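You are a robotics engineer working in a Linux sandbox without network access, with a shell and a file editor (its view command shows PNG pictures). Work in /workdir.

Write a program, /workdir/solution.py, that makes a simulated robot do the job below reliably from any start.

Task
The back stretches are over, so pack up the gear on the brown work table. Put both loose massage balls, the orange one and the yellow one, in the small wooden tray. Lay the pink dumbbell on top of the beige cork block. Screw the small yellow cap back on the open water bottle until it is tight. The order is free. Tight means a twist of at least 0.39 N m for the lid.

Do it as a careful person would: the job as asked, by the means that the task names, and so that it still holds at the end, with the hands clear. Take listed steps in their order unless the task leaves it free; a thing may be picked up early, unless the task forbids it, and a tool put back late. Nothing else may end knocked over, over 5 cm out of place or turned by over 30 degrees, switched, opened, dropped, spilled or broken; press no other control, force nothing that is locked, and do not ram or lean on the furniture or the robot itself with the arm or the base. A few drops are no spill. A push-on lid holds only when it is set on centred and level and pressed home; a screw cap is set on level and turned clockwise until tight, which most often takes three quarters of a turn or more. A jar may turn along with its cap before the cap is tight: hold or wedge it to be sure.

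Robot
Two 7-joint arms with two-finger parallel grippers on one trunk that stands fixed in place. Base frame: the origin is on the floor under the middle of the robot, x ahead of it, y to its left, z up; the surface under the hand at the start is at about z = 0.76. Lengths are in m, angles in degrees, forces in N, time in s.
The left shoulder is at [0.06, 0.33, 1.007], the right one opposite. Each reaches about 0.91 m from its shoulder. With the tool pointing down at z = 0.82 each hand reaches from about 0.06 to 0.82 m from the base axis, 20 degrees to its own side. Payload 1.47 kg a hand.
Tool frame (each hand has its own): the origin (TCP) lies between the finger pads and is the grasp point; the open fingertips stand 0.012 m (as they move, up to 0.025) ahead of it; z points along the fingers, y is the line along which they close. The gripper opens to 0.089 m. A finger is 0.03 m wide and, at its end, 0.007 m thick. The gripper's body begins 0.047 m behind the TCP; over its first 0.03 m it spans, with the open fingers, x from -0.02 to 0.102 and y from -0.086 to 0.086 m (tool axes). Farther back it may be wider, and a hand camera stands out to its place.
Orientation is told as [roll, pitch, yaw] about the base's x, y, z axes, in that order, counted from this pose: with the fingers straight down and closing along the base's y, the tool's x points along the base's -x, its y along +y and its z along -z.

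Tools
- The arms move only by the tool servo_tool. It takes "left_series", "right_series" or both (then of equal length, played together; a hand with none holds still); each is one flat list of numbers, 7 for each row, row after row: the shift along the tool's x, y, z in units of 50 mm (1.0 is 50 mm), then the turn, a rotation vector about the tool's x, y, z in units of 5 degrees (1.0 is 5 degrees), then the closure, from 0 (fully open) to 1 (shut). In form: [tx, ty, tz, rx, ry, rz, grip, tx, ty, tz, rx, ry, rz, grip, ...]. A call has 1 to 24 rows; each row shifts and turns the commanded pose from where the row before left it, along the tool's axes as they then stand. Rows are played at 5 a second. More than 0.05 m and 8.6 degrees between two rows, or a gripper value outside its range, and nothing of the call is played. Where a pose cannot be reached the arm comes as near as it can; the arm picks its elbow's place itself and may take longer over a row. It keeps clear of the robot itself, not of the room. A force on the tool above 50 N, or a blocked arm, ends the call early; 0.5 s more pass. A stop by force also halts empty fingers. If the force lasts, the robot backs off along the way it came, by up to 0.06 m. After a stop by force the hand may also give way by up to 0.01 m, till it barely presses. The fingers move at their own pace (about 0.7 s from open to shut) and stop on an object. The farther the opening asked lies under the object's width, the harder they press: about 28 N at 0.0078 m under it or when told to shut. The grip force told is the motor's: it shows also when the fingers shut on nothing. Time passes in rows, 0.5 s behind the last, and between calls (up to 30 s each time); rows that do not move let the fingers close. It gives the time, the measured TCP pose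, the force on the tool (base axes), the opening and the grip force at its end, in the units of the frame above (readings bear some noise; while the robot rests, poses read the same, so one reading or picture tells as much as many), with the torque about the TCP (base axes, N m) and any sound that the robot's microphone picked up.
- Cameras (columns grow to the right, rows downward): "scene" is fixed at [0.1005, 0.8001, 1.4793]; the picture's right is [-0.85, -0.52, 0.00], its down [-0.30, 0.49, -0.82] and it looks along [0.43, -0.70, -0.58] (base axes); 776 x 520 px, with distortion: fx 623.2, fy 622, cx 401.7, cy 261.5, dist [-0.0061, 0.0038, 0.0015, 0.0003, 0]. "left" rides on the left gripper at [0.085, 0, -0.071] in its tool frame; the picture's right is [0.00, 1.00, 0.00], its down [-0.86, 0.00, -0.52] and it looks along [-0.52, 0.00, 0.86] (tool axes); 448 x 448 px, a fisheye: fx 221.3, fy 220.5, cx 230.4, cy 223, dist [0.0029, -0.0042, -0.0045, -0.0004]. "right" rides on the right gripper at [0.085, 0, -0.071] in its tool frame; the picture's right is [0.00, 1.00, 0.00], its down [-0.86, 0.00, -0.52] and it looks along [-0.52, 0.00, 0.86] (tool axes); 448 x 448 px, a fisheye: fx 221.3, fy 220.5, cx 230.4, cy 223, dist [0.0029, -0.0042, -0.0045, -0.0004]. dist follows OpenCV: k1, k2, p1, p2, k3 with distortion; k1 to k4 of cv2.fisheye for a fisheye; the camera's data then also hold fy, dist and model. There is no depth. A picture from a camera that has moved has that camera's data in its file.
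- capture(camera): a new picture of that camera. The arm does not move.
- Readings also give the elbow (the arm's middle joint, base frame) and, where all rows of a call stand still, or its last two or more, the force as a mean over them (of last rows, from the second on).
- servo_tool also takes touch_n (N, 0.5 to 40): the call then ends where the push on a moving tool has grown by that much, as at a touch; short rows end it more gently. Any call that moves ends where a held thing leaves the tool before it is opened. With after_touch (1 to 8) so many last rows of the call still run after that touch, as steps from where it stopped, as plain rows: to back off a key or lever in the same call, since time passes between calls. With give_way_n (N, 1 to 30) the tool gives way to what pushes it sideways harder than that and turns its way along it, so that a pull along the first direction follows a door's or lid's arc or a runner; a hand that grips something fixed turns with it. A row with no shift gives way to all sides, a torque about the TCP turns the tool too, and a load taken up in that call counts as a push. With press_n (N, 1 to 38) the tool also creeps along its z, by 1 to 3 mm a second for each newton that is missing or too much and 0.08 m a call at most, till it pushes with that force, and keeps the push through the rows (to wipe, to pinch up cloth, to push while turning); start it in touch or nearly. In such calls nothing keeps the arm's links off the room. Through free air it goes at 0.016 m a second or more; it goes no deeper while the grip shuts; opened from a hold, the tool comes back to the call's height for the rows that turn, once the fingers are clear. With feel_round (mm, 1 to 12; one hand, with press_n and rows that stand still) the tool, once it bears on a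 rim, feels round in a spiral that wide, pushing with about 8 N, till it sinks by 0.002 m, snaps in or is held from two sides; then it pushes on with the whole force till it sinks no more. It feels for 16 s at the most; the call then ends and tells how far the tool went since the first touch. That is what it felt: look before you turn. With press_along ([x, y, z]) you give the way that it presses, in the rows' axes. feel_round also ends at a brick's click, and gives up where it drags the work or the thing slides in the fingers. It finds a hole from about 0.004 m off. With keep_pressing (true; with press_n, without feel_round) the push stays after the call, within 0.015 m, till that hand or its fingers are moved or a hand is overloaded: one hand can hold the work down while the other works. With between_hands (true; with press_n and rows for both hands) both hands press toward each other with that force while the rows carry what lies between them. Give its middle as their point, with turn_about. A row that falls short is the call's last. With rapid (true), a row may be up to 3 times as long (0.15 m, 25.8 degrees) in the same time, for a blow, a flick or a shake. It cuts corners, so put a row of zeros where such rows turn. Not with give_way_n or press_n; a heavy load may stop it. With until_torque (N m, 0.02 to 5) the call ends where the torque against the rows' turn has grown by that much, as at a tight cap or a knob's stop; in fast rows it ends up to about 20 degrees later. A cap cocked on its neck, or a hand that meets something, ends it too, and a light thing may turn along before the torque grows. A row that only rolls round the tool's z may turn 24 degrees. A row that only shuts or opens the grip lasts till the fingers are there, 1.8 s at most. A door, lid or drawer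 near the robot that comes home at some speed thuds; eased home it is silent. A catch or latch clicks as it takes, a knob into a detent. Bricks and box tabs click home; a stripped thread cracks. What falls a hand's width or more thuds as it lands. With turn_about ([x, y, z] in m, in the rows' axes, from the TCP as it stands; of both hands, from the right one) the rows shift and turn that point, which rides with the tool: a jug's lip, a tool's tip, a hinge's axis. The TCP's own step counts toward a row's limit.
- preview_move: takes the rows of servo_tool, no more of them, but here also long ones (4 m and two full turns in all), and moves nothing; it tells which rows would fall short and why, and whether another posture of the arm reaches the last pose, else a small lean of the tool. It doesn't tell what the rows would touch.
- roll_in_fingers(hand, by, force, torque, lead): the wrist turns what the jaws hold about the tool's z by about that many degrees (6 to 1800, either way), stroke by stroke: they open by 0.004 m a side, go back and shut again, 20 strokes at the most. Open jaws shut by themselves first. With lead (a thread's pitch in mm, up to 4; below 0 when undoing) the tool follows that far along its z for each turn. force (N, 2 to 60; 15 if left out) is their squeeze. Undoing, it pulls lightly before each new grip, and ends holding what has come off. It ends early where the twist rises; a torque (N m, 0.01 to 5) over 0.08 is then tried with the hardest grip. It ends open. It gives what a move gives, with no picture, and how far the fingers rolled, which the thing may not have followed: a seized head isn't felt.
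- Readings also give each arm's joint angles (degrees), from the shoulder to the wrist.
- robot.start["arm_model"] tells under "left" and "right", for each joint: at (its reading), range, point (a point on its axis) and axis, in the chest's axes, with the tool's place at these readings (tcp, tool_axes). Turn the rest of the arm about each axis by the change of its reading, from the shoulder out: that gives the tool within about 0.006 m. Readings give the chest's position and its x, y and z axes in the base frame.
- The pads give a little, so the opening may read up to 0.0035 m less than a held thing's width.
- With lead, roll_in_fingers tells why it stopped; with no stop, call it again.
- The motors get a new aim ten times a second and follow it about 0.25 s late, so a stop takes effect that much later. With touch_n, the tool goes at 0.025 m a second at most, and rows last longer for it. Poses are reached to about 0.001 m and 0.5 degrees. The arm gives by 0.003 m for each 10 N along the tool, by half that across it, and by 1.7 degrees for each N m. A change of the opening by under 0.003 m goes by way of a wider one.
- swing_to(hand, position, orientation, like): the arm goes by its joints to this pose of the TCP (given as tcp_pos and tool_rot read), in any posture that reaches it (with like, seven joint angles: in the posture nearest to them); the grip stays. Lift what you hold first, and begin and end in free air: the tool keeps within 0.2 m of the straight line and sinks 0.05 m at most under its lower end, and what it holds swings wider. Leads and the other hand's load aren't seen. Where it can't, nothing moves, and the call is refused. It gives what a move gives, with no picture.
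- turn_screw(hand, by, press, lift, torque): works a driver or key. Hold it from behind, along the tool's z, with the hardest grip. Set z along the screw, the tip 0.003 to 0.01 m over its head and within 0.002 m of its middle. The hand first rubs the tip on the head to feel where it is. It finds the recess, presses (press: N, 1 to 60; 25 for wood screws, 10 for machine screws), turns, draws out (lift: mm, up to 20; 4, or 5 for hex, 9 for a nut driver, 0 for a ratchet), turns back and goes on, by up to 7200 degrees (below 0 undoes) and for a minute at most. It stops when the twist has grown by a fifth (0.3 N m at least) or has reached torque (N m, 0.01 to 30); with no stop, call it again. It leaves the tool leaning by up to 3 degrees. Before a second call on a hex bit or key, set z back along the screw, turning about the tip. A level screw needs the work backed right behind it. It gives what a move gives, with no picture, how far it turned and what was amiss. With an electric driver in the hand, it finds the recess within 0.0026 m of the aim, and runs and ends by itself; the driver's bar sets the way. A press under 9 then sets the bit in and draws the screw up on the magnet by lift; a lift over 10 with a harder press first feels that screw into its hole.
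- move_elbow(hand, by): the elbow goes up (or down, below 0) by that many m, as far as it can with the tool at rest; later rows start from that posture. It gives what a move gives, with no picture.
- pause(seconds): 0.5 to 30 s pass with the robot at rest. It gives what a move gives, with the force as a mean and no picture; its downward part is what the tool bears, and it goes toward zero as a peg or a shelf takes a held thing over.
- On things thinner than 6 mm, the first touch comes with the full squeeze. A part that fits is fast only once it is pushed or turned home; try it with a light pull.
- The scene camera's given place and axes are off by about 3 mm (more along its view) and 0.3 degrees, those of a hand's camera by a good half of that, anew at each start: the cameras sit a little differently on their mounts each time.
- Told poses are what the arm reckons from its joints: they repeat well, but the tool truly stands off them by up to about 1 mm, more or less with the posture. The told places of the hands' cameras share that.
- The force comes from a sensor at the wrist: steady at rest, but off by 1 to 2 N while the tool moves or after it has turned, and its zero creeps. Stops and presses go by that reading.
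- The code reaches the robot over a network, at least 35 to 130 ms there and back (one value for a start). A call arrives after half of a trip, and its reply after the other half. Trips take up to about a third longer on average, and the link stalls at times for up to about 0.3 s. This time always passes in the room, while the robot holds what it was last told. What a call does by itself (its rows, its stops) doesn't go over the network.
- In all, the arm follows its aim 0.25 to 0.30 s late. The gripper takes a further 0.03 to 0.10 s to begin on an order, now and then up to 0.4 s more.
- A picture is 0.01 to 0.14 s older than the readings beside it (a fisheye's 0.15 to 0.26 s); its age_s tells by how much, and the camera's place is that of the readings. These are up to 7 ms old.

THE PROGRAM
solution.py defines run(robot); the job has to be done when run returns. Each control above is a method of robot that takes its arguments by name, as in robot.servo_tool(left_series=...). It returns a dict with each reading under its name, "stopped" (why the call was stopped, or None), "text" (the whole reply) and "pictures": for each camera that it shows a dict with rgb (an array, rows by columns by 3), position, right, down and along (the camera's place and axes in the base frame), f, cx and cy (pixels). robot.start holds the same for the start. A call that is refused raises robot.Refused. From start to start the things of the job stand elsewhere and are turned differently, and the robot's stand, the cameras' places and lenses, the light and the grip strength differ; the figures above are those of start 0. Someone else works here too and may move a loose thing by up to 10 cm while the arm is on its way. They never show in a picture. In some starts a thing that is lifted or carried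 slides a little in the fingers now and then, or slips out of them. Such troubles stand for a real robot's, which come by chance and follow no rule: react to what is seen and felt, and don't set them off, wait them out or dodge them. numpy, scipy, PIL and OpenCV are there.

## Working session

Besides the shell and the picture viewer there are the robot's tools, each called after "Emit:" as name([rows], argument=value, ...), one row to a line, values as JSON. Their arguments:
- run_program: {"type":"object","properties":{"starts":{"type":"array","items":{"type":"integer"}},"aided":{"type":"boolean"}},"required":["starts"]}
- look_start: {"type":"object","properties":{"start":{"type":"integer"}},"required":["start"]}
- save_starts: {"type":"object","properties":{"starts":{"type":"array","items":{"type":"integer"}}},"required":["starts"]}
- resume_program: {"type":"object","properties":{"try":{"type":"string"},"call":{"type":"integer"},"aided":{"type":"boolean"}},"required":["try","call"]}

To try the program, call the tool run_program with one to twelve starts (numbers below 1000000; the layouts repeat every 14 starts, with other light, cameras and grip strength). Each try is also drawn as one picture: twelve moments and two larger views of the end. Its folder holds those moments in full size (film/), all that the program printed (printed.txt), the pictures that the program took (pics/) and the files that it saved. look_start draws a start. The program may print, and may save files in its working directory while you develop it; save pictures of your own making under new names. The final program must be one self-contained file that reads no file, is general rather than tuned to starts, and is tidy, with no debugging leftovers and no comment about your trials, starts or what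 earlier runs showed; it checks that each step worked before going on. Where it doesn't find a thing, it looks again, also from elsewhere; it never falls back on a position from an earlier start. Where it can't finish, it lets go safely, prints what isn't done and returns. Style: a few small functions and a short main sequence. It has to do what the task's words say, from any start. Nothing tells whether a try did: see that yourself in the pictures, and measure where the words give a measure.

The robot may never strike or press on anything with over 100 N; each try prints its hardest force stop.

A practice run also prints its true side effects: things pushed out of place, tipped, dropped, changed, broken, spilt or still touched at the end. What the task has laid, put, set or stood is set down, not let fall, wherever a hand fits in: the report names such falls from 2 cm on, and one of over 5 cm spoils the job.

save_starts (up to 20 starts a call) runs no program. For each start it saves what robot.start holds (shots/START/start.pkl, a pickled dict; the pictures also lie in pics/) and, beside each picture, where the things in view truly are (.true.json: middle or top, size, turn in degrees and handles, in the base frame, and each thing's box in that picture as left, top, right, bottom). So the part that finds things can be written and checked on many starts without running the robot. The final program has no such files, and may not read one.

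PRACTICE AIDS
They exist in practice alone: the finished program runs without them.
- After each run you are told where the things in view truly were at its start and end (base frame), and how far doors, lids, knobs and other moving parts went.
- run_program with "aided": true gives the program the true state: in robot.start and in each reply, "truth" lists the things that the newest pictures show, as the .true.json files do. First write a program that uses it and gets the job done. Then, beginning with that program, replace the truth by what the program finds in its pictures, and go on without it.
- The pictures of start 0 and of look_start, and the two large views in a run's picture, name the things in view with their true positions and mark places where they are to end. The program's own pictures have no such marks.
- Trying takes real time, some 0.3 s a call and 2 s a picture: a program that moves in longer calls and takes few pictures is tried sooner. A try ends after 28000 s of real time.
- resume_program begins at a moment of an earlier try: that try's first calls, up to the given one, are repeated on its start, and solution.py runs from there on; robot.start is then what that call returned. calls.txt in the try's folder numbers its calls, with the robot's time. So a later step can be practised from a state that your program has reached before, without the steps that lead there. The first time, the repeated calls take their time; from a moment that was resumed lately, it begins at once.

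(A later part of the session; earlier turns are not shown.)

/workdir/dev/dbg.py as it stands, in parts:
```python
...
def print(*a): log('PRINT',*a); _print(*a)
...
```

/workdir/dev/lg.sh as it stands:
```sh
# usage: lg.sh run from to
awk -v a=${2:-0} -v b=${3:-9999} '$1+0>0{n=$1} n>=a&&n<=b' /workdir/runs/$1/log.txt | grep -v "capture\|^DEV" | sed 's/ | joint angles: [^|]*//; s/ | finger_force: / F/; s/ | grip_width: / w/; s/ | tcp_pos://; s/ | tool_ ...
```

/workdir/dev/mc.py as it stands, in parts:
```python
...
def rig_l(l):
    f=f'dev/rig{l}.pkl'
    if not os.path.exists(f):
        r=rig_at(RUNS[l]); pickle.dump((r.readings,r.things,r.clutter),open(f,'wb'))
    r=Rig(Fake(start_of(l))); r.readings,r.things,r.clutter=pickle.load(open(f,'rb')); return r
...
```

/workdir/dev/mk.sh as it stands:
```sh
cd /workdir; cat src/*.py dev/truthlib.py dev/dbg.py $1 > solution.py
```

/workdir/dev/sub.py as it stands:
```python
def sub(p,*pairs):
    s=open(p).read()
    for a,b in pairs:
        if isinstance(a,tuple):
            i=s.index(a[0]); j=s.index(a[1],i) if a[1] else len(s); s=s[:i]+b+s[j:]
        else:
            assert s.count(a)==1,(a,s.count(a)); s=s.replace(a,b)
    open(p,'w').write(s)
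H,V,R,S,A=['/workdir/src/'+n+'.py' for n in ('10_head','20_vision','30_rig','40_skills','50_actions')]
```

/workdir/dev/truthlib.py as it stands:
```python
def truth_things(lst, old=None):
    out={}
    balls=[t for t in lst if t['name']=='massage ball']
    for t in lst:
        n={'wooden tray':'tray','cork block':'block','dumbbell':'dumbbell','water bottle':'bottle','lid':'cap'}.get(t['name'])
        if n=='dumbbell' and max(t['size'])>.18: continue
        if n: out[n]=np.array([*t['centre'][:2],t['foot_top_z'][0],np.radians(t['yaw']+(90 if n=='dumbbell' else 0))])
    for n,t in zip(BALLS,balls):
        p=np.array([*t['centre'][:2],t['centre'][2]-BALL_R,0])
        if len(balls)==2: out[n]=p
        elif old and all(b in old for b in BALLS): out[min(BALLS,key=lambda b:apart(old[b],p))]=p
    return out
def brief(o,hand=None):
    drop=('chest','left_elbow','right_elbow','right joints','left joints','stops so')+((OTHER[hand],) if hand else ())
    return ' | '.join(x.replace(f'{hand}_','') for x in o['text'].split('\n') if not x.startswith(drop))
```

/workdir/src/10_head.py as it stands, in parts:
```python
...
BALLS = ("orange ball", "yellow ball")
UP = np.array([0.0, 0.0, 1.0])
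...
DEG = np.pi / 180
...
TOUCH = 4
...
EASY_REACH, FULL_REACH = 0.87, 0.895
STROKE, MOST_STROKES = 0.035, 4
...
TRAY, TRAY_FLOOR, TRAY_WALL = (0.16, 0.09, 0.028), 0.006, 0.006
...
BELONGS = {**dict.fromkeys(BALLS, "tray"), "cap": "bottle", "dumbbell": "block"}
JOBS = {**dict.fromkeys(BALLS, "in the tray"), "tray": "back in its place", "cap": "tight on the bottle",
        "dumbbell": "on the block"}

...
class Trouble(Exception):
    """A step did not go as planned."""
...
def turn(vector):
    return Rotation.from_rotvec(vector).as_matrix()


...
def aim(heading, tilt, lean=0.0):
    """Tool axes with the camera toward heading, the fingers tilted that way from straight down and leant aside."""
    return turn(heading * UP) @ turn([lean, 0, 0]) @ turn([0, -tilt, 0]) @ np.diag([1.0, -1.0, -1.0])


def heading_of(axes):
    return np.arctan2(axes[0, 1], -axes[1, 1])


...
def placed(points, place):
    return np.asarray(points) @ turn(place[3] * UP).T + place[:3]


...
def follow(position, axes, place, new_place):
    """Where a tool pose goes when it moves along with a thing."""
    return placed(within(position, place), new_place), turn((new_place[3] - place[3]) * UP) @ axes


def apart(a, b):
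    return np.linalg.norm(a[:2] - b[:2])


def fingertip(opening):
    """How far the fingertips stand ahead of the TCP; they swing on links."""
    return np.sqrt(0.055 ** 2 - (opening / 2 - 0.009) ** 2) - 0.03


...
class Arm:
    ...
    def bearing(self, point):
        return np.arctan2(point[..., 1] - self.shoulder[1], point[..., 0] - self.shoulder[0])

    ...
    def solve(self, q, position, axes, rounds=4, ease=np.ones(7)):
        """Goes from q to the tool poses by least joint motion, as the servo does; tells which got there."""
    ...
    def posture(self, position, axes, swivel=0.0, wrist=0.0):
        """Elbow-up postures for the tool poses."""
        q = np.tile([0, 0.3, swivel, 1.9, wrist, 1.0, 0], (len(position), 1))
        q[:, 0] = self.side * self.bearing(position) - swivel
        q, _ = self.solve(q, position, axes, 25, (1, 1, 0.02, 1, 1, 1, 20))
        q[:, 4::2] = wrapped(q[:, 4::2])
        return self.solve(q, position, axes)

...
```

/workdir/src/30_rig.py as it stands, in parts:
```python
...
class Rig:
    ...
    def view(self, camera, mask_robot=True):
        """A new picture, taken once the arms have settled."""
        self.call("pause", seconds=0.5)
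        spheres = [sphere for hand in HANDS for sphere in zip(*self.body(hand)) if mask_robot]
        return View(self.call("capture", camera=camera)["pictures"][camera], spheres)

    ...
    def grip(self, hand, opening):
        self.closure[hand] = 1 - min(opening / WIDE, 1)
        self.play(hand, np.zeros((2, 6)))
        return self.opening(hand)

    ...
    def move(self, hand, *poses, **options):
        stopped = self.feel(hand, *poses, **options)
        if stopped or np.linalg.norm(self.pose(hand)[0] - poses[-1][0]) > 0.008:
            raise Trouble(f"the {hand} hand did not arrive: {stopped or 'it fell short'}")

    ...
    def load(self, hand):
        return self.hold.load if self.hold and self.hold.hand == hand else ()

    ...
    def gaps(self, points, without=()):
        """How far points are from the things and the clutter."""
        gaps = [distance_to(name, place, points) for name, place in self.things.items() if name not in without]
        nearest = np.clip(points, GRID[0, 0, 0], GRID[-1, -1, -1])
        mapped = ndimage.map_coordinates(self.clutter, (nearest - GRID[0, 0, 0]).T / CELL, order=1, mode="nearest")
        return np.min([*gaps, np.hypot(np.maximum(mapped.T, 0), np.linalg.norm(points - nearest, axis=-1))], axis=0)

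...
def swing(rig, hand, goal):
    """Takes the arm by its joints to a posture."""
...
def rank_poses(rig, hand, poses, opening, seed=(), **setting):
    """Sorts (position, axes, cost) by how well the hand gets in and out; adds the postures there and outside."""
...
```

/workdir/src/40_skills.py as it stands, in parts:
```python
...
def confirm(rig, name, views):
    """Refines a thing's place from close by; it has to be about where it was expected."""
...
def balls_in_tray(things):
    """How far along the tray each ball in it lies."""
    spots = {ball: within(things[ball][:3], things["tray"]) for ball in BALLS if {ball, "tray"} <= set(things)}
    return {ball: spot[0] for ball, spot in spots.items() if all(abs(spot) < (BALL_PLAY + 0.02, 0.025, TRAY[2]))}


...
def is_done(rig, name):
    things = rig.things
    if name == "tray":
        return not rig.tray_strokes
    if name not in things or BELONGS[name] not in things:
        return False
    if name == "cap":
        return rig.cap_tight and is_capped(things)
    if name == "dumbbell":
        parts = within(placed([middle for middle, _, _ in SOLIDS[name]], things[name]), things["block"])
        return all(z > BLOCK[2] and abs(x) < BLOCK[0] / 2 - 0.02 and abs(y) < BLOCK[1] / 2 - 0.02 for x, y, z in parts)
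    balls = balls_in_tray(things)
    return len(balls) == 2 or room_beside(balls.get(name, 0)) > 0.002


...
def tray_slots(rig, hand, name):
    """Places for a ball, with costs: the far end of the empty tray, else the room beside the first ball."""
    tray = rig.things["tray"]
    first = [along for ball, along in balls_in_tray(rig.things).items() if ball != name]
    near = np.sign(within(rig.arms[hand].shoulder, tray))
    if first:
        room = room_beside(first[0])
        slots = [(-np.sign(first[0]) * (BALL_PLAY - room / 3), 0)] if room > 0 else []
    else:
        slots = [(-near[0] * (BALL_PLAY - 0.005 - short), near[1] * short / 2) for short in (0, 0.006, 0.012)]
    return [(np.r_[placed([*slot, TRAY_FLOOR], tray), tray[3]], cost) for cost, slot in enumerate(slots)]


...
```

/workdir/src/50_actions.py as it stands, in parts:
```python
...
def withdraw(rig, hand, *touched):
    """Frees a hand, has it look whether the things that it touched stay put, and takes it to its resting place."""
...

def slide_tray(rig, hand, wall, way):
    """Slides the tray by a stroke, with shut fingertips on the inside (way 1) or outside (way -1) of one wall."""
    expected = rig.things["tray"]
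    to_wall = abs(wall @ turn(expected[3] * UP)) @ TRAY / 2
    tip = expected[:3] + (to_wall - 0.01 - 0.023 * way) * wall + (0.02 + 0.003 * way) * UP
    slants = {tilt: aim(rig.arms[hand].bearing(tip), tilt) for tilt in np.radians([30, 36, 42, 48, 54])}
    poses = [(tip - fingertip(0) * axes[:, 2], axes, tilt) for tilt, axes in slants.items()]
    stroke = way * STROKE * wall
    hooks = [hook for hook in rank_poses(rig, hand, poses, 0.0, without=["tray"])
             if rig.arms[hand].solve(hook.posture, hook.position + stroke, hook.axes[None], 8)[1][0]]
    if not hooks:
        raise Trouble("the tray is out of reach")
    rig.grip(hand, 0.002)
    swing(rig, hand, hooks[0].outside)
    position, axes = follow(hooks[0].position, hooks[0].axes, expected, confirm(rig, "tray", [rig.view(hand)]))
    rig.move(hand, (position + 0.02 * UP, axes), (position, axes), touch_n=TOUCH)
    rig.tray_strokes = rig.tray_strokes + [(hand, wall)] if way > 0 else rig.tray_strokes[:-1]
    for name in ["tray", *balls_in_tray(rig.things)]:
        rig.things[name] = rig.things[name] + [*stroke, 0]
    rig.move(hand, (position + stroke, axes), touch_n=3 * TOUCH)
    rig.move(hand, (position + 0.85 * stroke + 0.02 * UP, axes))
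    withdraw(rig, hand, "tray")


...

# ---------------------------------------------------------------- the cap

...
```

```bash
cd /workdir && for r in 221 235; do echo == $r; sh dev/lg.sh 029_start$r 0 400 | grep "tray\|PRINT\|touch_n': 12" | cut -c1-150; done; cat runs/029_start235/printed.txt | head -3; python3 - <<'EOF'
import pickle
o=pickle.load(open('/workdir/shots/0/start.pkl','rb'))
print(o['arm_model']['right']['range'])
EOF
```

```text
== 221
 FIND tray [ 0.8965 -0.0464 0.76 2.8096] 0.91 err [-1.5 2.6 0. ] -0.0
 FIT tray [ 0.8974 -0.0477 0.76 2.8151] 0.84 err [-0.6 1.3 0. ] 0.3
PRINT Looking again,since the right hand did not arrive: row 3 (right hand): TOUCH
 FIND tray [ 0.8984 -0.1097 0.76 2.7147] 0.92 err [-0.6 2.3 0. ] -0.5
 FIT tray [ 0.8986 -0.1103 0.76 2.7218] 0.85 err [-0.4 1.7 0. ] -0.1
53 sv right {'touch_n': 12} 2 @87.8 [0.8122,-0.081,0.8037] [0.1,30.0,-162.6] f [0.1,-0.2,1.0] t [0.01,0.03,0.0] w0.0015 F0.0
 FIT tray [ 0.8745 -0.1002 0.76 2.7092] 0.86 err [-0.5 1.8 0. ] 0.2
 FIT tray [ 0.8742 -0.0966 0.76 2.6877] 0.86 err [-0.8 5.4 0. ] -1.0
 FIT tray [ 0.8732 -0.0979 0.76 2.7044] 0.61 err [-1.8 3.1 0. ] -0.0
 FIT tray [ 0.8747 -0.0994 0.76 2.7011] 0.76 err [-0.3 1.6 0. ] -0.2
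 FIT tray [ 0.8711 -0.1025 0.76 2.7069] 0.45 err [-0.9 1.5 0. ] 1.1
 FIT tray [ 0.8713 -0.1014 0.76 2.7139] 0.46 err [-0.7 2.6 0. ] 1.5
PRINT Looking again,since the right hand did not arrive: row 3 (right hand): TOUCH
 FIND tray [ 0.872 -0.1023 0.76 2.6951] 1.24 err [-0. 1.7 0. ] 0.4
 FIT tray [ 0.8716 -0.1024 0.76 2.6951] 0.48 err [-0.4 1.6 0. ] 0.4
PRINT Looking again,since the right hand did not arrive: row 3 (right hand): TOUCH
 FIND tray [ 0.872 -0.1024 0.76 2.6977] 1.24 err [-0. 1.6 0. ] 0.6
 FIT tray [ 0.8712 -0.1023 0.76 2.6927] 0.48 err [-0.8 1.7 0. ] 0.3
PRINT Looking again,since the right hand did not arrive: row 3 (right hand): TOUCH
 FIND tray [ 0.8719 -0.1023 0.76 2.696 ] 1.23 err [-0.1 1.7 0. ] 0.5
 FIT tray [ 0.8714 -0.1023 0.76 2.6955] 0.49 err [-0.6 1.7 0. ] 0.4
PRINT Looking again,since the right hand did not arrive: row 3 (right hand): TOUCH
 FIND tray [ 0.872 -0.1023 0.76 2.697 ] 1.24 err [-0. 1.7 0. ] 0.5
PRINT Looking again,since the right hand did not arrive: row 11 (right hand): the held thing left the tool
 FIND tray [ 0.8715 -0.1001 0.76 2.681 ] 1.29 err [-0.5 3.9 0. ] -0.4
 FIND tray [ 0.8716 -0.1002 0.76 2.6848] 1.29 err [-0.4 3.8 0. ] -0.2
 FIT tray [ 0.8714 -0.1016 0.76 2.6951] 0.5 err [-0.6 2.4 0. ] 0.4
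333 sv right {'touch_n': 12} 2 @558.0 [0.8054,-0.0826,0.7979] [0.2,30.0,-159.0] f [-1.4,0.1,0.4] t [0.03,-0.01,0.02] w0.0015 F0.0
 FIT tray [ 0.9021 -0.1174 0.76 2.7002] 0.47 err [-0.9 3.6 0. ] 0.7
 FIND tray [ 0.9017 -0.1163 0.76 2.6873] 1.3 err [-1.3 4.7 0. ] -0.0
PRINT The gear is packed up.
== 235
 FIND tray [ 0.8996 -0.0475 0.76 2.8097] 0.92 err [1.6 1.5 0. ] -0.0
 FIT tray [ 0.8988 -0.0498 0.76 2.8117] 0.83 err [ 0.8 -0.8 0. ] 0.1
25 sv right {'touch_n': 12} 2 @41.6 [0.808,-0.0292,0.8031] [0.0,36.0,-159.6] f [0.0,-0.3,-0.5] t [0.06,-0.03,0.03] w0.002 F0.0
 FIT tray [ 0.8186 -0.048 0.76 2.8507] 0.74 err [10.6 -5. 0. ] 1.3
PRINT Looking again,since the tray is not where it was.
 FIND tray [ 0.8108 -0.0428 0.76 2.8198] 0.91 err [2.8 0.2 0. ] -0.4
 FIT tray [ 0.8112 -0.0423 0.76 2.8165] 0.81 err [3.2 0.7 0. ] -0.6
 FIT tray [ 0.81 -0.0447 0.76 2.8334] 0.62 err [ 1. -1.7 0. ] 0.3
 FIT tray [ 0.8092 -0.0435 0.76 2.8171] 0.72 err [ 0.2 -0.5 0. ] -0.6
 FIT tray [ 0.8089 -0.0478 0.76 2.8552] 0.44 err [ 1.9 -0.8 0. ] 0.6
PRINT Looking again,since the tray is out of reach.
 FIND tray [ 0.81 -0.0435 0.76 2.8274] 1.2 err [3. 3.5 0. ] -1.0
 FIT tray [ 0.8088 -0.0467 0.76 2.859 ] 0.43 err [1.8 0.3 0. ] 0.8
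PRINT Looking again,since the right hand did not arrive: row 3 (right hand): TOUCH
 FIND tray [ 0.8097 -0.0469 0.76 2.8487] 1.14 err [2.7 0.1 0. ] 0.2
PRINT Looking again,since the tray is out of reach.
 FIND tray [ 0.8103 -0.0433 0.76 2.823 ] 1.19 err [3.3 3.7 0. ] -1.3
 FIT tray [ 0.8091 -0.0467 0.76 2.8558] 0.42 err [2.1 0.3 0. ] 0.6
PRINT Looking again,since the right hand did not arrive: row 3 (right hand): TOUCH
 FIND tray [ 0.8105 -0.0466 0.76 2.8454] 1.14 err [2.5 0.4 0. ] 0.0
 FIND tray [ 0.8094 -0.0447 0.76 2.8449] 1.21 err [1.4 2.3 0. ] 0.0
PRINT Looking again,since the tray is out of reach.
 FIND tray [ 0.8096 -0.0443 0.76 2.8466] 1.24 err [1.6 2.7 0. ] 0.1
PRINT Looking again,since the tray is out of reach.
 FIND tray [ 0.8095 -0.0444 0.76 2.841 ] 1.25 err [1.5 2.6 0. ] -0.2
PRINT Looking again,since the tray is out of reach.
 FIND tray [ 0.81 -0.0444 0.76 2.8425] 1.24 err [2. 2.6 0. ] -0.1
PRINT Looking again,since the tray is out of reach.
 FIND tray [ 0.8099 -0.0443 0.76 2.8403] 1.24 err [1.9 2.7 0. ] -0.3
 FIND tray [ 0.8094 -0.0445 0.76 2.8416] 1.21 err [1.4 2.5 0. ] -0.2
PRINT Not done: the tray is not back in its place.
Looking again, since the tray is not where it was.
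Looking again, since the tray is out of reach.
Looking again, since the right hand did not arrive: stopped in row 3 (right hand): the force on the tool changed by as much as was asked; the commanded pose now lies on the row's line, as far along as the tool got.
[[-175.0, 175.0], [-116.0, 118.0], [-175.0, 175.0], [-3.0, 181.0], [-175.0, 175.0], [-95.0, 178.0], [-175.0, 175.0]]
```

View /workdir/runs/029_start221/film.png

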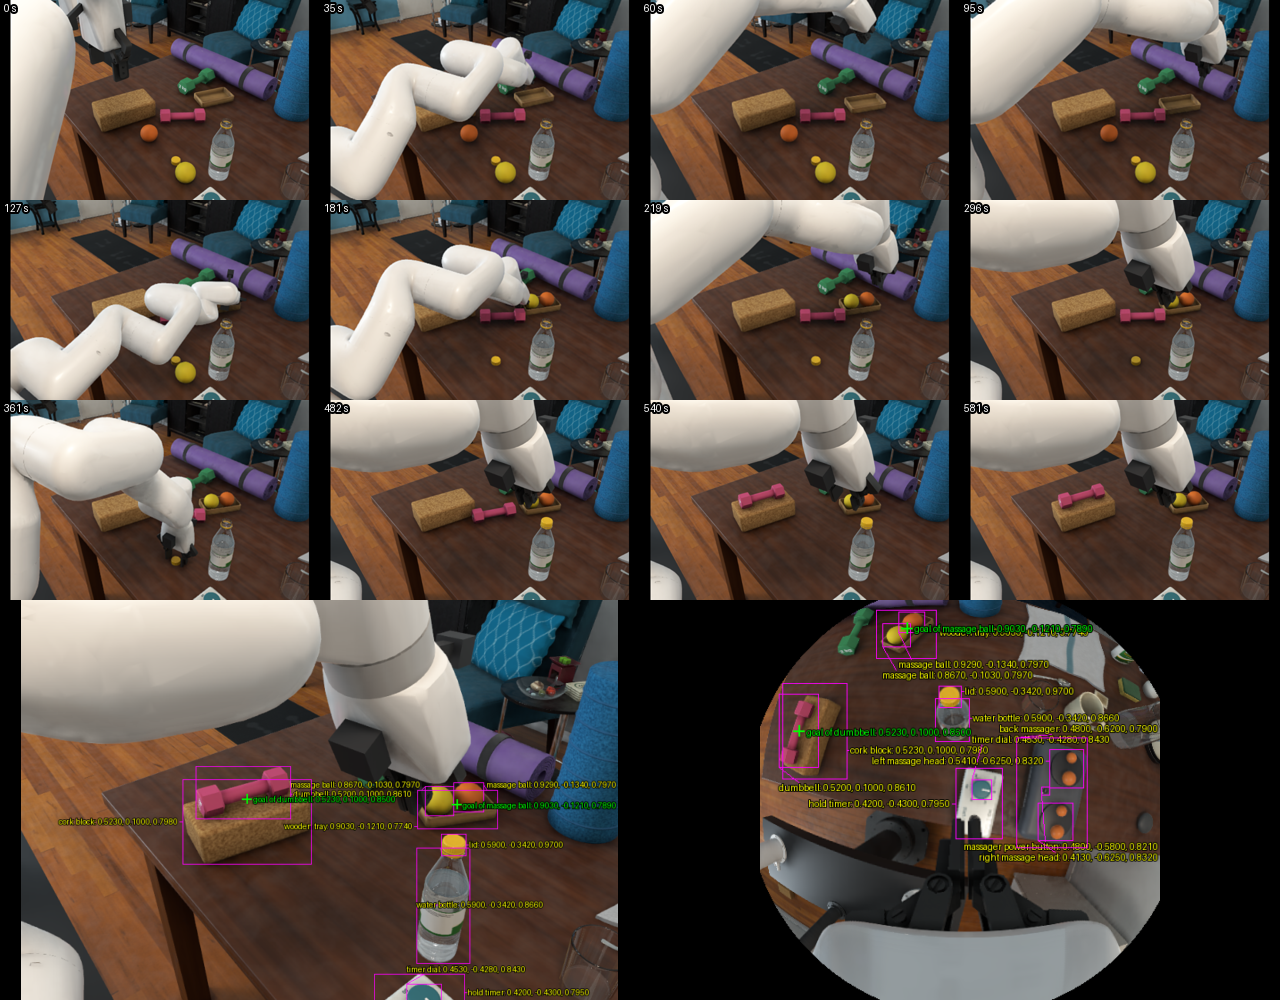

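```bash
cd /workdir && cat > /tmp/e.py <<'EOF'
exec(open('dev/sub.py').read())
s=open(A).read()
a=s.index('def slide_tray'); b=s.index('# ---------------------------------------------------------------- the cap')
s=s[:a]+'''def tray_hooks(rig, hand, wall, way):
    """Poses of shut fingertips inside (way 1) or outside (way -1) a wall of the tray from which they can slide it."""
    arm, tray, poses = rig.arms[hand], rig.things["tray"], []
    on_wall = tray[:3] + abs(wall @ turn(tray[3] * UP)) @ TRAY / 2 * wall + (0.02 + 0.003 * way) * UP
    for askew, tilt in np.radians([*product((-15, 0, 15), range(30, 55, 3))]):
        axes, inward = aim(arm.bearing(on_wall) + askew, tilt), 0.009 + 0.0185 / np.cos(tilt) if way > 0 else -0.019
        poses.append((on_wall - inward * wall - fingertip(0) * axes[:, 2], axes, tilt + abs(askew)))
    return [hook for hook in rank_poses(rig, hand, poses, 0.0, without=["tray"])
            if arm.solve(hook.posture, hook.position + way * STROKE * wall, hook.axes[None], 8)[1][0]]


def slide_tray(rig, hand, wall, way):
    """Draws the tray nearer by a stroke (way 1), or pushes it back by one (way -1)."""
    hooks, expected, stroke = tray_hooks(rig, hand, wall, way), rig.things["tray"], way * STROKE * wall
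    if not hooks:
        raise Trouble(f"the {hand} hand cannot get at the tray")
    rig.grip(hand, 0.002)
    swing(rig, hand, hooks[0].outside)
    position, axes = follow(hooks[0].position, hooks[0].axes, expected, confirm(rig, "tray", [rig.view(hand)]))
    rig.move(hand, (position + 0.02 * UP, axes), (position, axes), touch_n=TOUCH)
    rig.tray_strokes = rig.tray_strokes + [(hand, wall)] if way > 0 else rig.tray_strokes[:-1]
    for name in ["tray", *balls_in_tray(rig.things)]:
        rig.things[name] = rig.things[name] + [*stroke, 0]
    rig.move(hand, (position + stroke, axes), touch_n=3 * TOUCH)
    rig.move(hand, (position + 0.85 * stroke + 0.02 * UP, axes))
    withdraw(rig, hand, "tray")


def bring_tray_in_reach(rig, name):
    """Draws the tray nearer, where the table is free, as long as the ball's place in it is hard to reach."""
    for _ in range(MOST_STROKES + 1):
        reaches = [(apart(rig.arms[hand].shoulder, slot), hand)
                   for hand in HANDS for slot, _ in tray_slots(rig, hand, name)[:1]]
        if not reaches:
            break
        (reach, hand), tray = min(reaches), rig.things["tray"]
        walls = np.vstack([way * turn(tray[3] * UP).T[:2] for way in (1, -1)])
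        wall = walls[np.argmax(walls @ (rig.arms[hand].shoulder - tray[:3]))]
        swept = placed(np.mgrid[-0.5:0.5:9j, -0.5:0.5:5j, 1:2].T * TRAY, tray) + STROKE * wall
        free = rig.gaps(swept, ["tray", *balls_in_tray(rig.things)]).min() > 0.005
        if reach > EASY_REACH and free and len(rig.tray_strokes) < MOST_STROKES and tray_hooks(rig, hand, wall, 1):
            slide_tray(rig, hand, wall, 1)
        elif reach < FULL_REACH:
            return
    raise Trouble(f"the tray has no room within reach for the {name}")


'''+s[b:]
open(A,'w').write(s)
sub(H,('''JOBS = {**dict.fromkeys(BALLS, "in the tray"), "tray": "back in its place", "cap": "tight on the bottle",
        "dumbbell": "on the block"}''','''JOBS = {**dict.fromkeys(BALLS, "in the tray"), "cap": "tight on the bottle", "dumbbell": "on the block",
        "tray": "back near its place"}'''))
sub(S,("        return not rig.tray_strokes\n","        return len(rig.tray_strokes) <= 1\n"))
EOF
python3 /tmp/e.py; awk 'length>120{print FILENAME": "FNR}' src/*.py
cat > /tmp/t.py <<'EOF'
exec(open('dev/mc.py').read().split("def moved")[0])
for l in (0,11):
  rig=rig_l(l); home=rig.things['tray'].copy()
  for dx in (-0.06,-0.03,0,0.005,0.01,0.015,0.02,0.03,0.04,0.05,0.06,0.08):
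    tray=rig.things['tray']=home+[dx,0,0,0]
    reach,hand=min((apart(rig.arms[hand].shoulder, slot), hand) for hand in HANDS for slot, _ in tray_slots(rig, hand, 'orange ball')[:1])
    walls = np.vstack([way * turn(tray[3] * UP).T[:2] for way in (1, -1)])
    wall = walls[np.argmax(walls @ (rig.arms[hand].shoulder - tray[:3]))]
    out=[]
    for way in (1,-1):
        h=tray_hooks(rig,hand,wall,way)
        out.append((len(h),)+((round(np.degrees(np.arccos(-h[0].axes[2,2]))),round(np.degrees(heading_of(h[0].axes)-rig.arms[hand].bearing(h[0].position))),np.degrees(h[0].posture[0]).round().tolist()) if h else ()))
    print(l,dx,hand,round(reach,3),out)
EOF
timeout 300 python3 /tmp/t.py
```

```text
0 -0.06 right 0.844 [(8, 30, 1, [22.0, 62.0, 0.0, 60.0, 1.0, 28.0, -2.0]), (8, 30, -1, [23.0, 52.0, -0.0, 80.0, -1.0, 18.0, 1.0])]
0 -0.03 right 0.872 [(9, 33, 1, [21.0, 70.0, 0.0, 47.0, 1.0, 30.0, -2.0]), (10, 30, -1, [22.0, 58.0, -0.0, 69.0, -1.0, 23.0, 1.0])]
0 0 right 0.899 [(2, 45, -14, [22.0, 78.0, -1.0, 39.0, -28.0, 22.0, 38.0]), (6, 36, -16, [23.0, 64.0, -1.0, 60.0, -24.0, 23.0, 36.0])]
0 0.005 right 0.904 [(0,), (7, 36, 0, [21.0, 64.0, -0.0, 62.0, -1.0, 18.0, 1.0])]
0 0.01 right 0.909 [(0,), (4, 39, 0, [21.0, 64.0, -0.0, 63.0, -1.0, 14.0, 1.0])]
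0 0.015 right 0.913 [(0,), (3, 42, -16, [22.0, 66.0, -1.0, 59.0, -35.0, 17.0, 47.0])]
0 0.02 right 0.918 [(0,), (2, 45, -16, [22.0, 67.0, -2.0, 59.0, -43.0, 14.0, 55.0])]
0 0.03 right 0.927 [(0,), (0,)]
0 0.04 right 0.936 [(0,), (0,)]
0 0.05 right 0.946 [(0,), (0,)]
0 0.06 right 0.955 [(0,), (0,)]
0 0.08 right 0.974 [(0,), (0,)]
11 -0.06 right 0.856 [(7, 30, 2, [22.0, 55.0, 0.0, 73.0, 2.0, 22.0, -3.0]), (6, 30, -16, [26.0, 49.0, -1.0, 84.0, -24.0, 20.0, 38.0])]
11 -0.03 right 0.885 [(9, 30, 1, [21.0, 62.0, 0.0, 60.0, 2.0, 28.0, -3.0]), (9, 30, -1, [24.0, 54.0, -0.0, 76.0, -1.0, 20.0, 2.0])]
11 0 right 0.913 [(11, 33, 1, [21.0, 70.0, 0.0, 47.0, 2.0, 30.0, -3.0]), (12, 30, -1, [23.0, 61.0, -0.0, 64.0, -1.0, 25.0, 2.0])]
11 0.005 right 0.918 [(10, 36, 1, [20.0, 70.0, 0.0, 49.0, 2.0, 25.0, -3.0]), (12, 30, -1, [23.0, 62.0, -0.0, 62.0, -1.0, 26.0, 2.0])]
11 0.01 right 0.923 [(9, 36, 1, [20.0, 72.0, 0.0, 45.0, 2.0, 27.0, -3.0]), (11, 30, -1, [23.0, 63.0, -0.0, 59.0, -1.0, 27.0, 2.0])]
11 0.015 right 0.928 [(7, 39, 1, [20.0, 72.0, 0.0, 47.0, 2.0, 22.0, -4.0]), (10, 33, -1, [23.0, 63.0, -0.0, 62.0, -1.0, 22.0, 2.0])]
11 0.02 right 0.932 [(6, 39, 1, [20.0, 74.0, 0.0, 43.0, 2.0, 24.0, -3.0]), (9, 33, -1, [23.0, 64.0, -0.0, 59.0, -1.0, 23.0, 2.0])]
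11 0.03 right 0.942 [(2, 45, -14, [21.0, 78.0, -1.0, 39.0, -27.0, 21.0, 37.0]), (7, 36, -1, [22.0, 65.0, -0.0, 59.0, -1.0, 20.0, 2.0])]
11 0.04 right 0.952 [(0,), (5, 39, -1, [22.0, 67.0, -0.0, 58.0, -2.0, 16.0, 2.0])]
11 0.05 right 0.961 [(0,), (1, 48, -16, [22.0, 69.0, -2.0, 55.0, -50.0, 14.0, 61.0])]
11 0.06 right 0.971 [(0,), (0,)]
11 0.08 right 0.99 [(0,), (0,)]
```

```bash
cd /workdir && cat > /tmp/t2.py <<'EOF'
exec(open('dev/mc.py').read().split("def moved")[0])
def tray_hooks(rig, hand, wall, way, askews, tilts, leans):
    arm, tray, poses = rig.arms[hand], rig.things["tray"], []
    on_wall = tray[:3] + abs(wall @ turn(tray[3] * UP)) @ TRAY / 2 * wall + (0.02 + 0.003 * way) * UP
    for askew, tilt, lean in np.radians([*product(askews,tilts,leans)]):
        axes, inward = aim(arm.bearing(on_wall) + askew, tilt, lean), 0.009 + 0.0185 / np.cos(tilt) if way > 0 else -0.019
        poses.append((on_wall - inward * wall - fingertip(0) * axes[:, 2], axes, tilt + abs(askew)+abs(lean)))
    return [hook for hook in rank_poses(rig, hand, poses, 0.0, without=["tray"])
            if arm.solve(hook.posture, hook.position + way * STROKE * wall, hook.axes[None], 8)[1][0]]
for low,askews,leans in ((12,range(-30,31,5),(0,)),(12,range(-30,31,10),(-20,0,20)),(0,(0,),(0,)),(-30,(0,),(0,))):
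  print('low',low,list(askews),leans)
  rig=rig_l(0); home=rig.things['tray'].copy()
  for h in HANDS: rig.arms[h].low[5]=low*DEG
  for dx in (0,0.005,0.01,0.015,0.02,0.03,0.04):
    tray=rig.things['tray']=home+[dx,0,0,0]
    reach,hand=min((apart(rig.arms[hand].shoulder, slot), hand) for hand in HANDS for slot, _ in tray_slots(rig, hand, 'orange ball')[:1])
    walls = np.vstack([way * turn(tray[3] * UP).T[:2] for way in (1, -1)])
    wall = walls[np.argmax(walls @ (rig.arms[hand].shoulder - tray[:3]))]
    h=tray_hooks(rig,hand,wall,1,askews,range(30,67,3),leans)
    print(round(tray[0],3),hand,round(reach,3),(len(h),)+((round(np.degrees(np.arccos(-h[0].axes[2,2]))),round(np.degrees(heading_of(h[0].axes)-rig.arms[hand].bearing(h[0].position))),np.degrees(h[0].posture[0]).round().tolist(),np.degrees(h[0].outside[0]).round().tolist()) if h else ()))
EOF
timeout 300 python3 /tmp/t2.py
```

```text
low 12 [-30, -25, -20, -15, -10, -5, 0, 5, 10, 15, 20, 25, 30] (0,)
0.892 right 0.899 (11, 42, -9, [21.0, 79.0, -1.0, 37.0, -16.0, 24.0, 22.0], [22.0, 60.0, -2.0, 60.0, -17.0, 20.0, 25.0])
0.897 right 0.904 (0,)
0.902 right 0.909 (0,)
0.907 right 0.913 (0,)
0.912 right 0.918 (0,)
0.922 right 0.927 (0,)
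0.932 right 0.936 (0,)
low 12 [-30, -20, -10, 0, 10, 20, 30] (-20, 0, 20)
0.892 right 0.899 (23, 42, -9, [21.0, 79.0, -1.0, 37.0, -16.0, 24.0, 22.0], [22.0, 60.0, -2.0, 60.0, -17.0, 20.0, 25.0])
0.897 right 0.904 (1, 48, 0, [22.0, 80.0, -1.0, 35.0, -38.0, 23.0, 23.0], [24.0, 61.0, -4.0, 59.0, -43.0, 18.0, 30.0])
0.902 right 0.909 (0,)
0.907 right 0.913 (0,)
0.912 right 0.918 (0,)
0.922 right 0.927 (0,)
0.932 right 0.936 (0,)
low 0 [0] (0,)
0.892 right 0.899 (2, 45, 1, [20.0, 76.0, 0.0, 45.0, 2.0, 15.0, -3.0], [20.0, 59.0, 0.0, 65.0, 2.0, 11.0, -3.0])
0.897 right 0.904 (2, 45, 1, [20.0, 78.0, 0.0, 40.0, 2.0, 17.0, -2.0], [20.0, 60.0, 0.0, 63.0, 2.0, 12.0, -3.0])
0.902 right 0.909 (1, 48, 1, [20.0, 80.0, 0.0, 38.0, 2.0, 13.0, -3.0], [20.0, 61.0, 0.0, 64.0, 3.0, 7.0, -3.0])
0.907 right 0.913 (0,)
0.912 right 0.918 (0,)
0.922 right 0.927 (0,)
0.932 right 0.936 (0,)
low -30 [0] (0,)
0.892 right 0.899 (9, 51, 1, [20.0, 76.0, 1.0, 50.0, 3.0, 4.0, -4.0], [20.0, 59.0, 1.0, 71.0, 3.0, -0.0, -5.0])
0.897 right 0.904 (7, 51, 1, [20.0, 78.0, 1.0, 46.0, 3.0, 6.0, -4.0], [20.0, 60.0, 1.0, 69.0, 3.0, 1.0, -5.0])
0.902 right 0.909 (5, 54, 1, [19.0, 81.0, 1.0, 42.0, 2.0, 3.0, -3.0], [19.0, 61.0, 2.0, 68.0, 2.0, -4.0, -4.0])
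0.907 right 0.913 (3, 54, 1, [19.0, 84.0, 1.0, 36.0, 2.0, 6.0, -3.0], [19.0, 62.0, 2.0, 66.0, 2.0, -3.0, -4.0])
0.912 right 0.918 (0,)
0.922 right 0.927 (0,)
0.932 right 0.936 (0,)
```

```bash
cd /workdir && cat > /tmp/e.py <<'EOF'
exec(open('dev/sub.py').read())
sub(A,('''    on_wall = tray[:3] + abs(wall @ turn(tray[3] * UP)) @ TRAY / 2 * wall + (0.02 + 0.003 * way) * UP
    for askew, tilt in np.radians([*product((-15, 0, 15), range(30, 55, 3))]):
        axes, inward = aim(arm.bearing(on_wall) + askew, tilt), 0.009 + 0.0185 / np.cos(tilt) if way > 0 else -0.019
        poses.append((on_wall - inward * wall - fingertip(0) * axes[:, 2], axes, tilt + abs(askew)))
''','''    outward, height = (-0.02, 0.021) if way > 0 else (0.032, 0.009)
    lower_edge = tray[:3] + (abs(wall @ turn(tray[3] * UP)) @ TRAY / 2 + outward) * wall + height * UP
    for askew, tilt in np.radians([*product((-10, 0, 10), range(30, 49, 3))]):
        axes = aim(arm.bearing(lower_edge) + askew, tilt)
        poses.append((lower_edge + axes @ (0.015, 0, -fingertip(0)), axes, tilt + abs(askew)))
'''))
EOF
python3 /tmp/e.py; timeout 300 python3 /tmp/t.py
```

```text
0 -0.06 right 0.844 [(8, 30, 0, [22.0, 63.0, -0.0, 58.0, -0.0, 29.0, 0.0]), (6, 30, 0, [24.0, 52.0, -0.0, 80.0, -0.0, 18.0, 0.0])]
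0 -0.03 right 0.872 [(8, 33, 0, [21.0, 71.0, -0.0, 45.0, -0.0, 31.0, 0.0]), (8, 30, 0, [23.0, 58.0, -0.0, 68.0, -0.0, 23.0, 0.0])]
0 0 right 0.899 [(2, 42, 10, [20.0, 76.0, 1.0, 40.0, 17.0, 23.0, -24.0]), (5, 36, 0, [22.0, 63.0, -0.0, 64.0, -0.0, 17.0, 0.0])]
0 0.005 right 0.904 [(0,), (4, 36, 0, [22.0, 64.0, -0.0, 62.0, -0.0, 18.0, 0.0])]
0 0.01 right 0.909 [(0,), (3, 39, -10, [22.0, 64.0, -1.0, 62.0, -21.0, 16.0, 29.0])]
0 0.015 right 0.913 [(0,), (2, 42, -10, [22.0, 65.0, -1.0, 62.0, -27.0, 13.0, 34.0])]
0 0.02 right 0.918 [(0,), (1, 42, -10, [22.0, 66.0, -1.0, 60.0, -26.0, 14.0, 33.0])]
0 0.03 right 0.927 [(0,), (0,)]
0 0.04 right 0.936 [(0,), (0,)]
0 0.05 right 0.946 [(0,), (0,)]
0 0.06 right 0.955 [(0,), (0,)]
0 0.08 right 0.974 [(0,), (0,)]
11 -0.06 right 0.856 [(6, 30, 0, [23.0, 56.0, 0.0, 71.0, 0.0, 23.0, -0.0]), (5, 30, 0, [25.0, 49.0, 0.0, 85.0, 0.0, 16.0, -0.0])]
11 -0.03 right 0.885 [(8, 30, 0, [22.0, 64.0, 0.0, 57.0, 0.0, 30.0, -0.0]), (6, 30, 0, [25.0, 55.0, 0.0, 75.0, 0.0, 20.0, -0.0])]
11 0 right 0.913 [(8, 36, 0, [21.0, 69.0, 0.0, 51.0, 0.0, 25.0, -0.0]), (9, 30, 0, [24.0, 62.0, 0.0, 63.0, 0.0, 26.0, -0.0])]
11 0.005 right 0.918 [(9, 36, 0, [21.0, 71.0, -0.0, 47.0, 0.0, 26.0, -0.0]), (11, 30, 0, [23.0, 63.0, 0.0, 60.0, 0.0, 27.0, -0.0])]
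11 0.01 right 0.923 [(6, 36, 0, [21.0, 73.0, -0.0, 43.0, 0.0, 28.0, -0.0]), (8, 33, 0, [23.0, 62.0, 0.0, 63.0, 0.0, 22.0, -0.0])]
11 0.015 right 0.928 [(7, 39, 0, [21.0, 72.0, 0.0, 46.0, 0.0, 23.0, -0.0]), (8, 33, 0, [23.0, 64.0, 0.0, 60.0, 0.0, 23.0, -0.0])]
11 0.02 right 0.932 [(5, 39, 0, [21.0, 74.0, -0.0, 42.0, 0.0, 25.0, -0.0]), (6, 33, 0, [23.0, 65.0, 0.0, 58.0, 0.0, 24.0, -0.0])]
11 0.03 right 0.942 [(3, 42, 0, [20.0, 76.0, 0.0, 40.0, 0.0, 22.0, -0.0]), (4, 36, 0, [23.0, 66.0, 0.0, 58.0, 0.0, 20.0, -0.0])]
11 0.04 right 0.952 [(0,), (2, 42, -10, [23.0, 67.0, -1.0, 59.0, -25.0, 14.0, 32.0])]
11 0.05 right 0.961 [(0,), (0,)]
11 0.06 right 0.971 [(0,), (0,)]
11 0.08 right 0.99 [(0,), (0,)]
```

```bash
cd /workdir && cat > /tmp/e.py <<'EOF'
exec(open('dev/sub.py').read())
sub(A,('''(-0.02, 0.021) if''','''(-0.017, 0.022) if'''),
('''    for askew, tilt in np.radians([*product((-10, 0, 10), range(30, 49, 3))]):
        axes = aim(arm.bearing(lower_edge) + askew, tilt)
        poses.append((lower_edge + axes @ (0.015, 0, -fingertip(0)), axes, tilt + abs(askew)))
    return [hook for hook in rank_poses(rig, hand, poses, 0.0, without=["tray"])
            if arm.solve(hook.posture, hook.position + way * STROKE * wall, hook.axes[None], 8)[1][0]]
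''','''    slants = {tilt: aim(rig.arms[hand].bearing(lower_edge), tilt) for tilt in np.radians(range(30, 49, 2))}
    poses = [(lower_edge + axes @ (0.015, 0, -fingertip(0)), axes, tilt) for tilt, axes in slants.items()]
    return rank_poses(rig, hand, poses, 0.0, without=["tray"])
'''),
('''    arm, tray, poses = rig.arms[hand], rig.things["tray"], []
''','''    tray = rig.things["tray"]
'''),
('''a wall of the tray from which they can slide it."""''','''a wall of the tray, best first."""'''))
EOF
python3 /tmp/e.py; timeout 300 python3 /tmp/t.py | cut -c1-110
```

```text
0 -0.06 right 0.844 [(5, 30, 0, [22.0, 62.0, -0.0, 60.0, -0.0, 28.0, 0.0]), (2, 30, 0, [24.0, 52.0, -0.0, 80.0
0 -0.03 right 0.872 [(6, 34, 0, [21.0, 68.0, -0.0, 50.0, -0.0, 28.0, 0.0]), (3, 30, 0, [23.0, 58.0, -0.0, 68.0
0 0 right 0.899 [(3, 40, 0, [21.0, 75.0, -0.0, 40.0, -0.0, 24.0, 0.0]), (5, 30, 0, [22.0, 67.0, -0.0, 53.0, -0
0 0.005 right 0.904 [(2, 42, 0, [21.0, 76.0, -0.0, 41.0, -0.0, 21.0, 0.0]), (5, 30, 0, [22.0, 68.0, -0.0, 50.0
0 0.01 right 0.909 [(2, 44, 0, [20.0, 77.0, -0.0, 41.0, -0.0, 19.0, 0.0]), (5, 32, 0, [22.0, 68.0, -0.0, 51.0,
0 0.015 right 0.913 [(1, 44, 0, [20.0, 80.0, -0.0, 34.0, -0.0, 22.0, 0.0]), (6, 32, 0, [22.0, 70.0, -0.0, 48.0
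0 0.02 right 0.918 [(0,), (6, 34, 0, [21.0, 70.0, -0.0, 49.0, -0.0, 27.0, 0.0])]
0 0.03 right 0.927 [(0,), (4, 36, 0, [21.0, 72.0, -0.0, 46.0, -0.0, 26.0, 0.0])]
0 0.04 right 0.936 [(0,), (4, 38, 0, [21.0, 75.0, -0.0, 43.0, -0.0, 25.0, 0.0])]
0 0.05 right 0.946 [(0,), (2, 42, 0, [21.0, 76.0, -0.0, 43.0, -0.0, 19.0, 0.0])]
0 0.06 right 0.955 [(0,), (1, 44, 0, [20.0, 79.0, -0.0, 38.0, -0.0, 19.0, 0.0])]
0 0.08 right 0.974 [(0,), (0,)]
11 -0.06 right 0.856 [(3, 30, 0, [23.0, 55.0, 0.0, 72.0, 0.0, 23.0, -0.0]), (1, 30, 0, [25.0, 49.0, 0.0, 85.0,
11 -0.03 right 0.885 [(5, 30, 0, [22.0, 63.0, 0.0, 58.0, 0.0, 29.0, -0.0]), (3, 30, 0, [25.0, 55.0, 0.0, 75.0,
11 0 right 0.913 [(5, 34, 0, [21.0, 69.0, -0.0, 48.0, 0.0, 29.0, -0.0]), (4, 30, 0, [24.0, 62.0, 0.0, 63.0, 0.
11 0.005 right 0.918 [(5, 36, 0, [21.0, 69.0, 0.0, 49.0, 0.0, 25.0, -0.0]), (4, 30, 0, [23.0, 63.0, 0.0, 60.0,
11 0.01 right 0.923 [(5, 36, 0, [21.0, 72.0, -0.0, 45.0, 0.0, 27.0, -0.0]), (4, 30, 0, [23.0, 64.0, 0.0, 57.0,
11 0.015 right 0.928 [(4, 38, 0, [21.0, 72.0, 0.0, 46.0, 0.0, 24.0, -0.0]), (5, 30, 0, [23.0, 66.0, 0.0, 55.0,
11 0.02 right 0.932 [(3, 38, 0, [21.0, 74.0, -0.0, 42.0, 0.0, 26.0, -0.0]), (5, 30, 0, [23.0, 68.0, -0.0, 51.0
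11 0.03 right 0.942 [(3, 42, 0, [21.0, 75.0, 0.0, 43.0, 0.0, 20.0, -0.0]), (5, 32, 0, [23.0, 69.0, -0.0, 49.0,
11 0.04 right 0.952 [(1, 44, 0, [20.0, 79.0, 0.0, 37.0, 0.0, 20.0, -0.0]), (5, 34, 0, [23.0, 71.0, -0.0, 47.0,
11 0.05 right 0.961 [(0,), (4, 36, 0, [22.0, 73.0, -0.0, 44.0, 0.0, 27.0, -0.0])]
11 0.06 right 0.971 [(0,), (3, 40, 0, [22.0, 74.0, 0.0, 46.0, 0.0, 21.0, -0.0])]
11 0.08 right 0.99 [(0,), (1, 44, 0, [22.0, 81.0, -0.0, 34.0, 0.0, 20.0, -0.0])]
```

```bash
cd /workdir && cat > /tmp/e.py <<'EOF'
exec(open('dev/sub.py').read())
sub(A,('''(0.032, 0.009)''','''(0.034, 0.009)'''),('range(30, 49, 2)','range(20, 49, 2)'))
EOF
python3 /tmp/e.py; timeout 300 python3 /tmp/t.py | cut -c1-150 | sed -n '1,3p;13,15p'; sh dev/mk.sh
```

```text
0 -0.06 right 0.844 [(9, 28, 0, [22.0, 63.0, -0.0, 56.0, -0.0, 33.0, 0.0]), (7, 20, 0, [24.0, 58.0, -0.0, 65.0, -0.0, 38.0, 0.0])]
0 -0.03 right 0.872 [(6, 34, 0, [21.0, 68.0, -0.0, 50.0, -0.0, 28.0, 0.0]), (8, 22, 0, [23.0, 64.0, -0.0, 53.0, -0.0, 41.0, 0.0])]
0 0 right 0.899 [(3, 40, 0, [21.0, 75.0, -0.0, 40.0, -0.0, 24.0, 0.0]), (7, 30, 0, [22.0, 66.0, -0.0, 54.0, -0.0, 30.0, 0.0])]
11 -0.06 right 0.856 [(8, 22, 0, [23.0, 61.0, -0.0, 57.0, 0.0, 40.0, -0.0]), (6, 20, 0, [26.0, 54.0, 0.0, 71.0, 0.0, 35.0, -0.0])]
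11 -0.03 right 0.885 [(8, 28, 0, [22.0, 65.0, -0.0, 54.0, 0.0, 34.0, -0.0]), (8, 20, 0, [25.0, 61.0, -0.0, 58.0, 0.0, 41.0, -0.0])]
11 0 right 0.913 [(5, 34, 0, [21.0, 69.0, -0.0, 48.0, 0.0, 29.0, -0.0]), (8, 26, 0, [24.0, 64.0, -0.0, 55.0, 0.0, 35.0, -0.0])]
```

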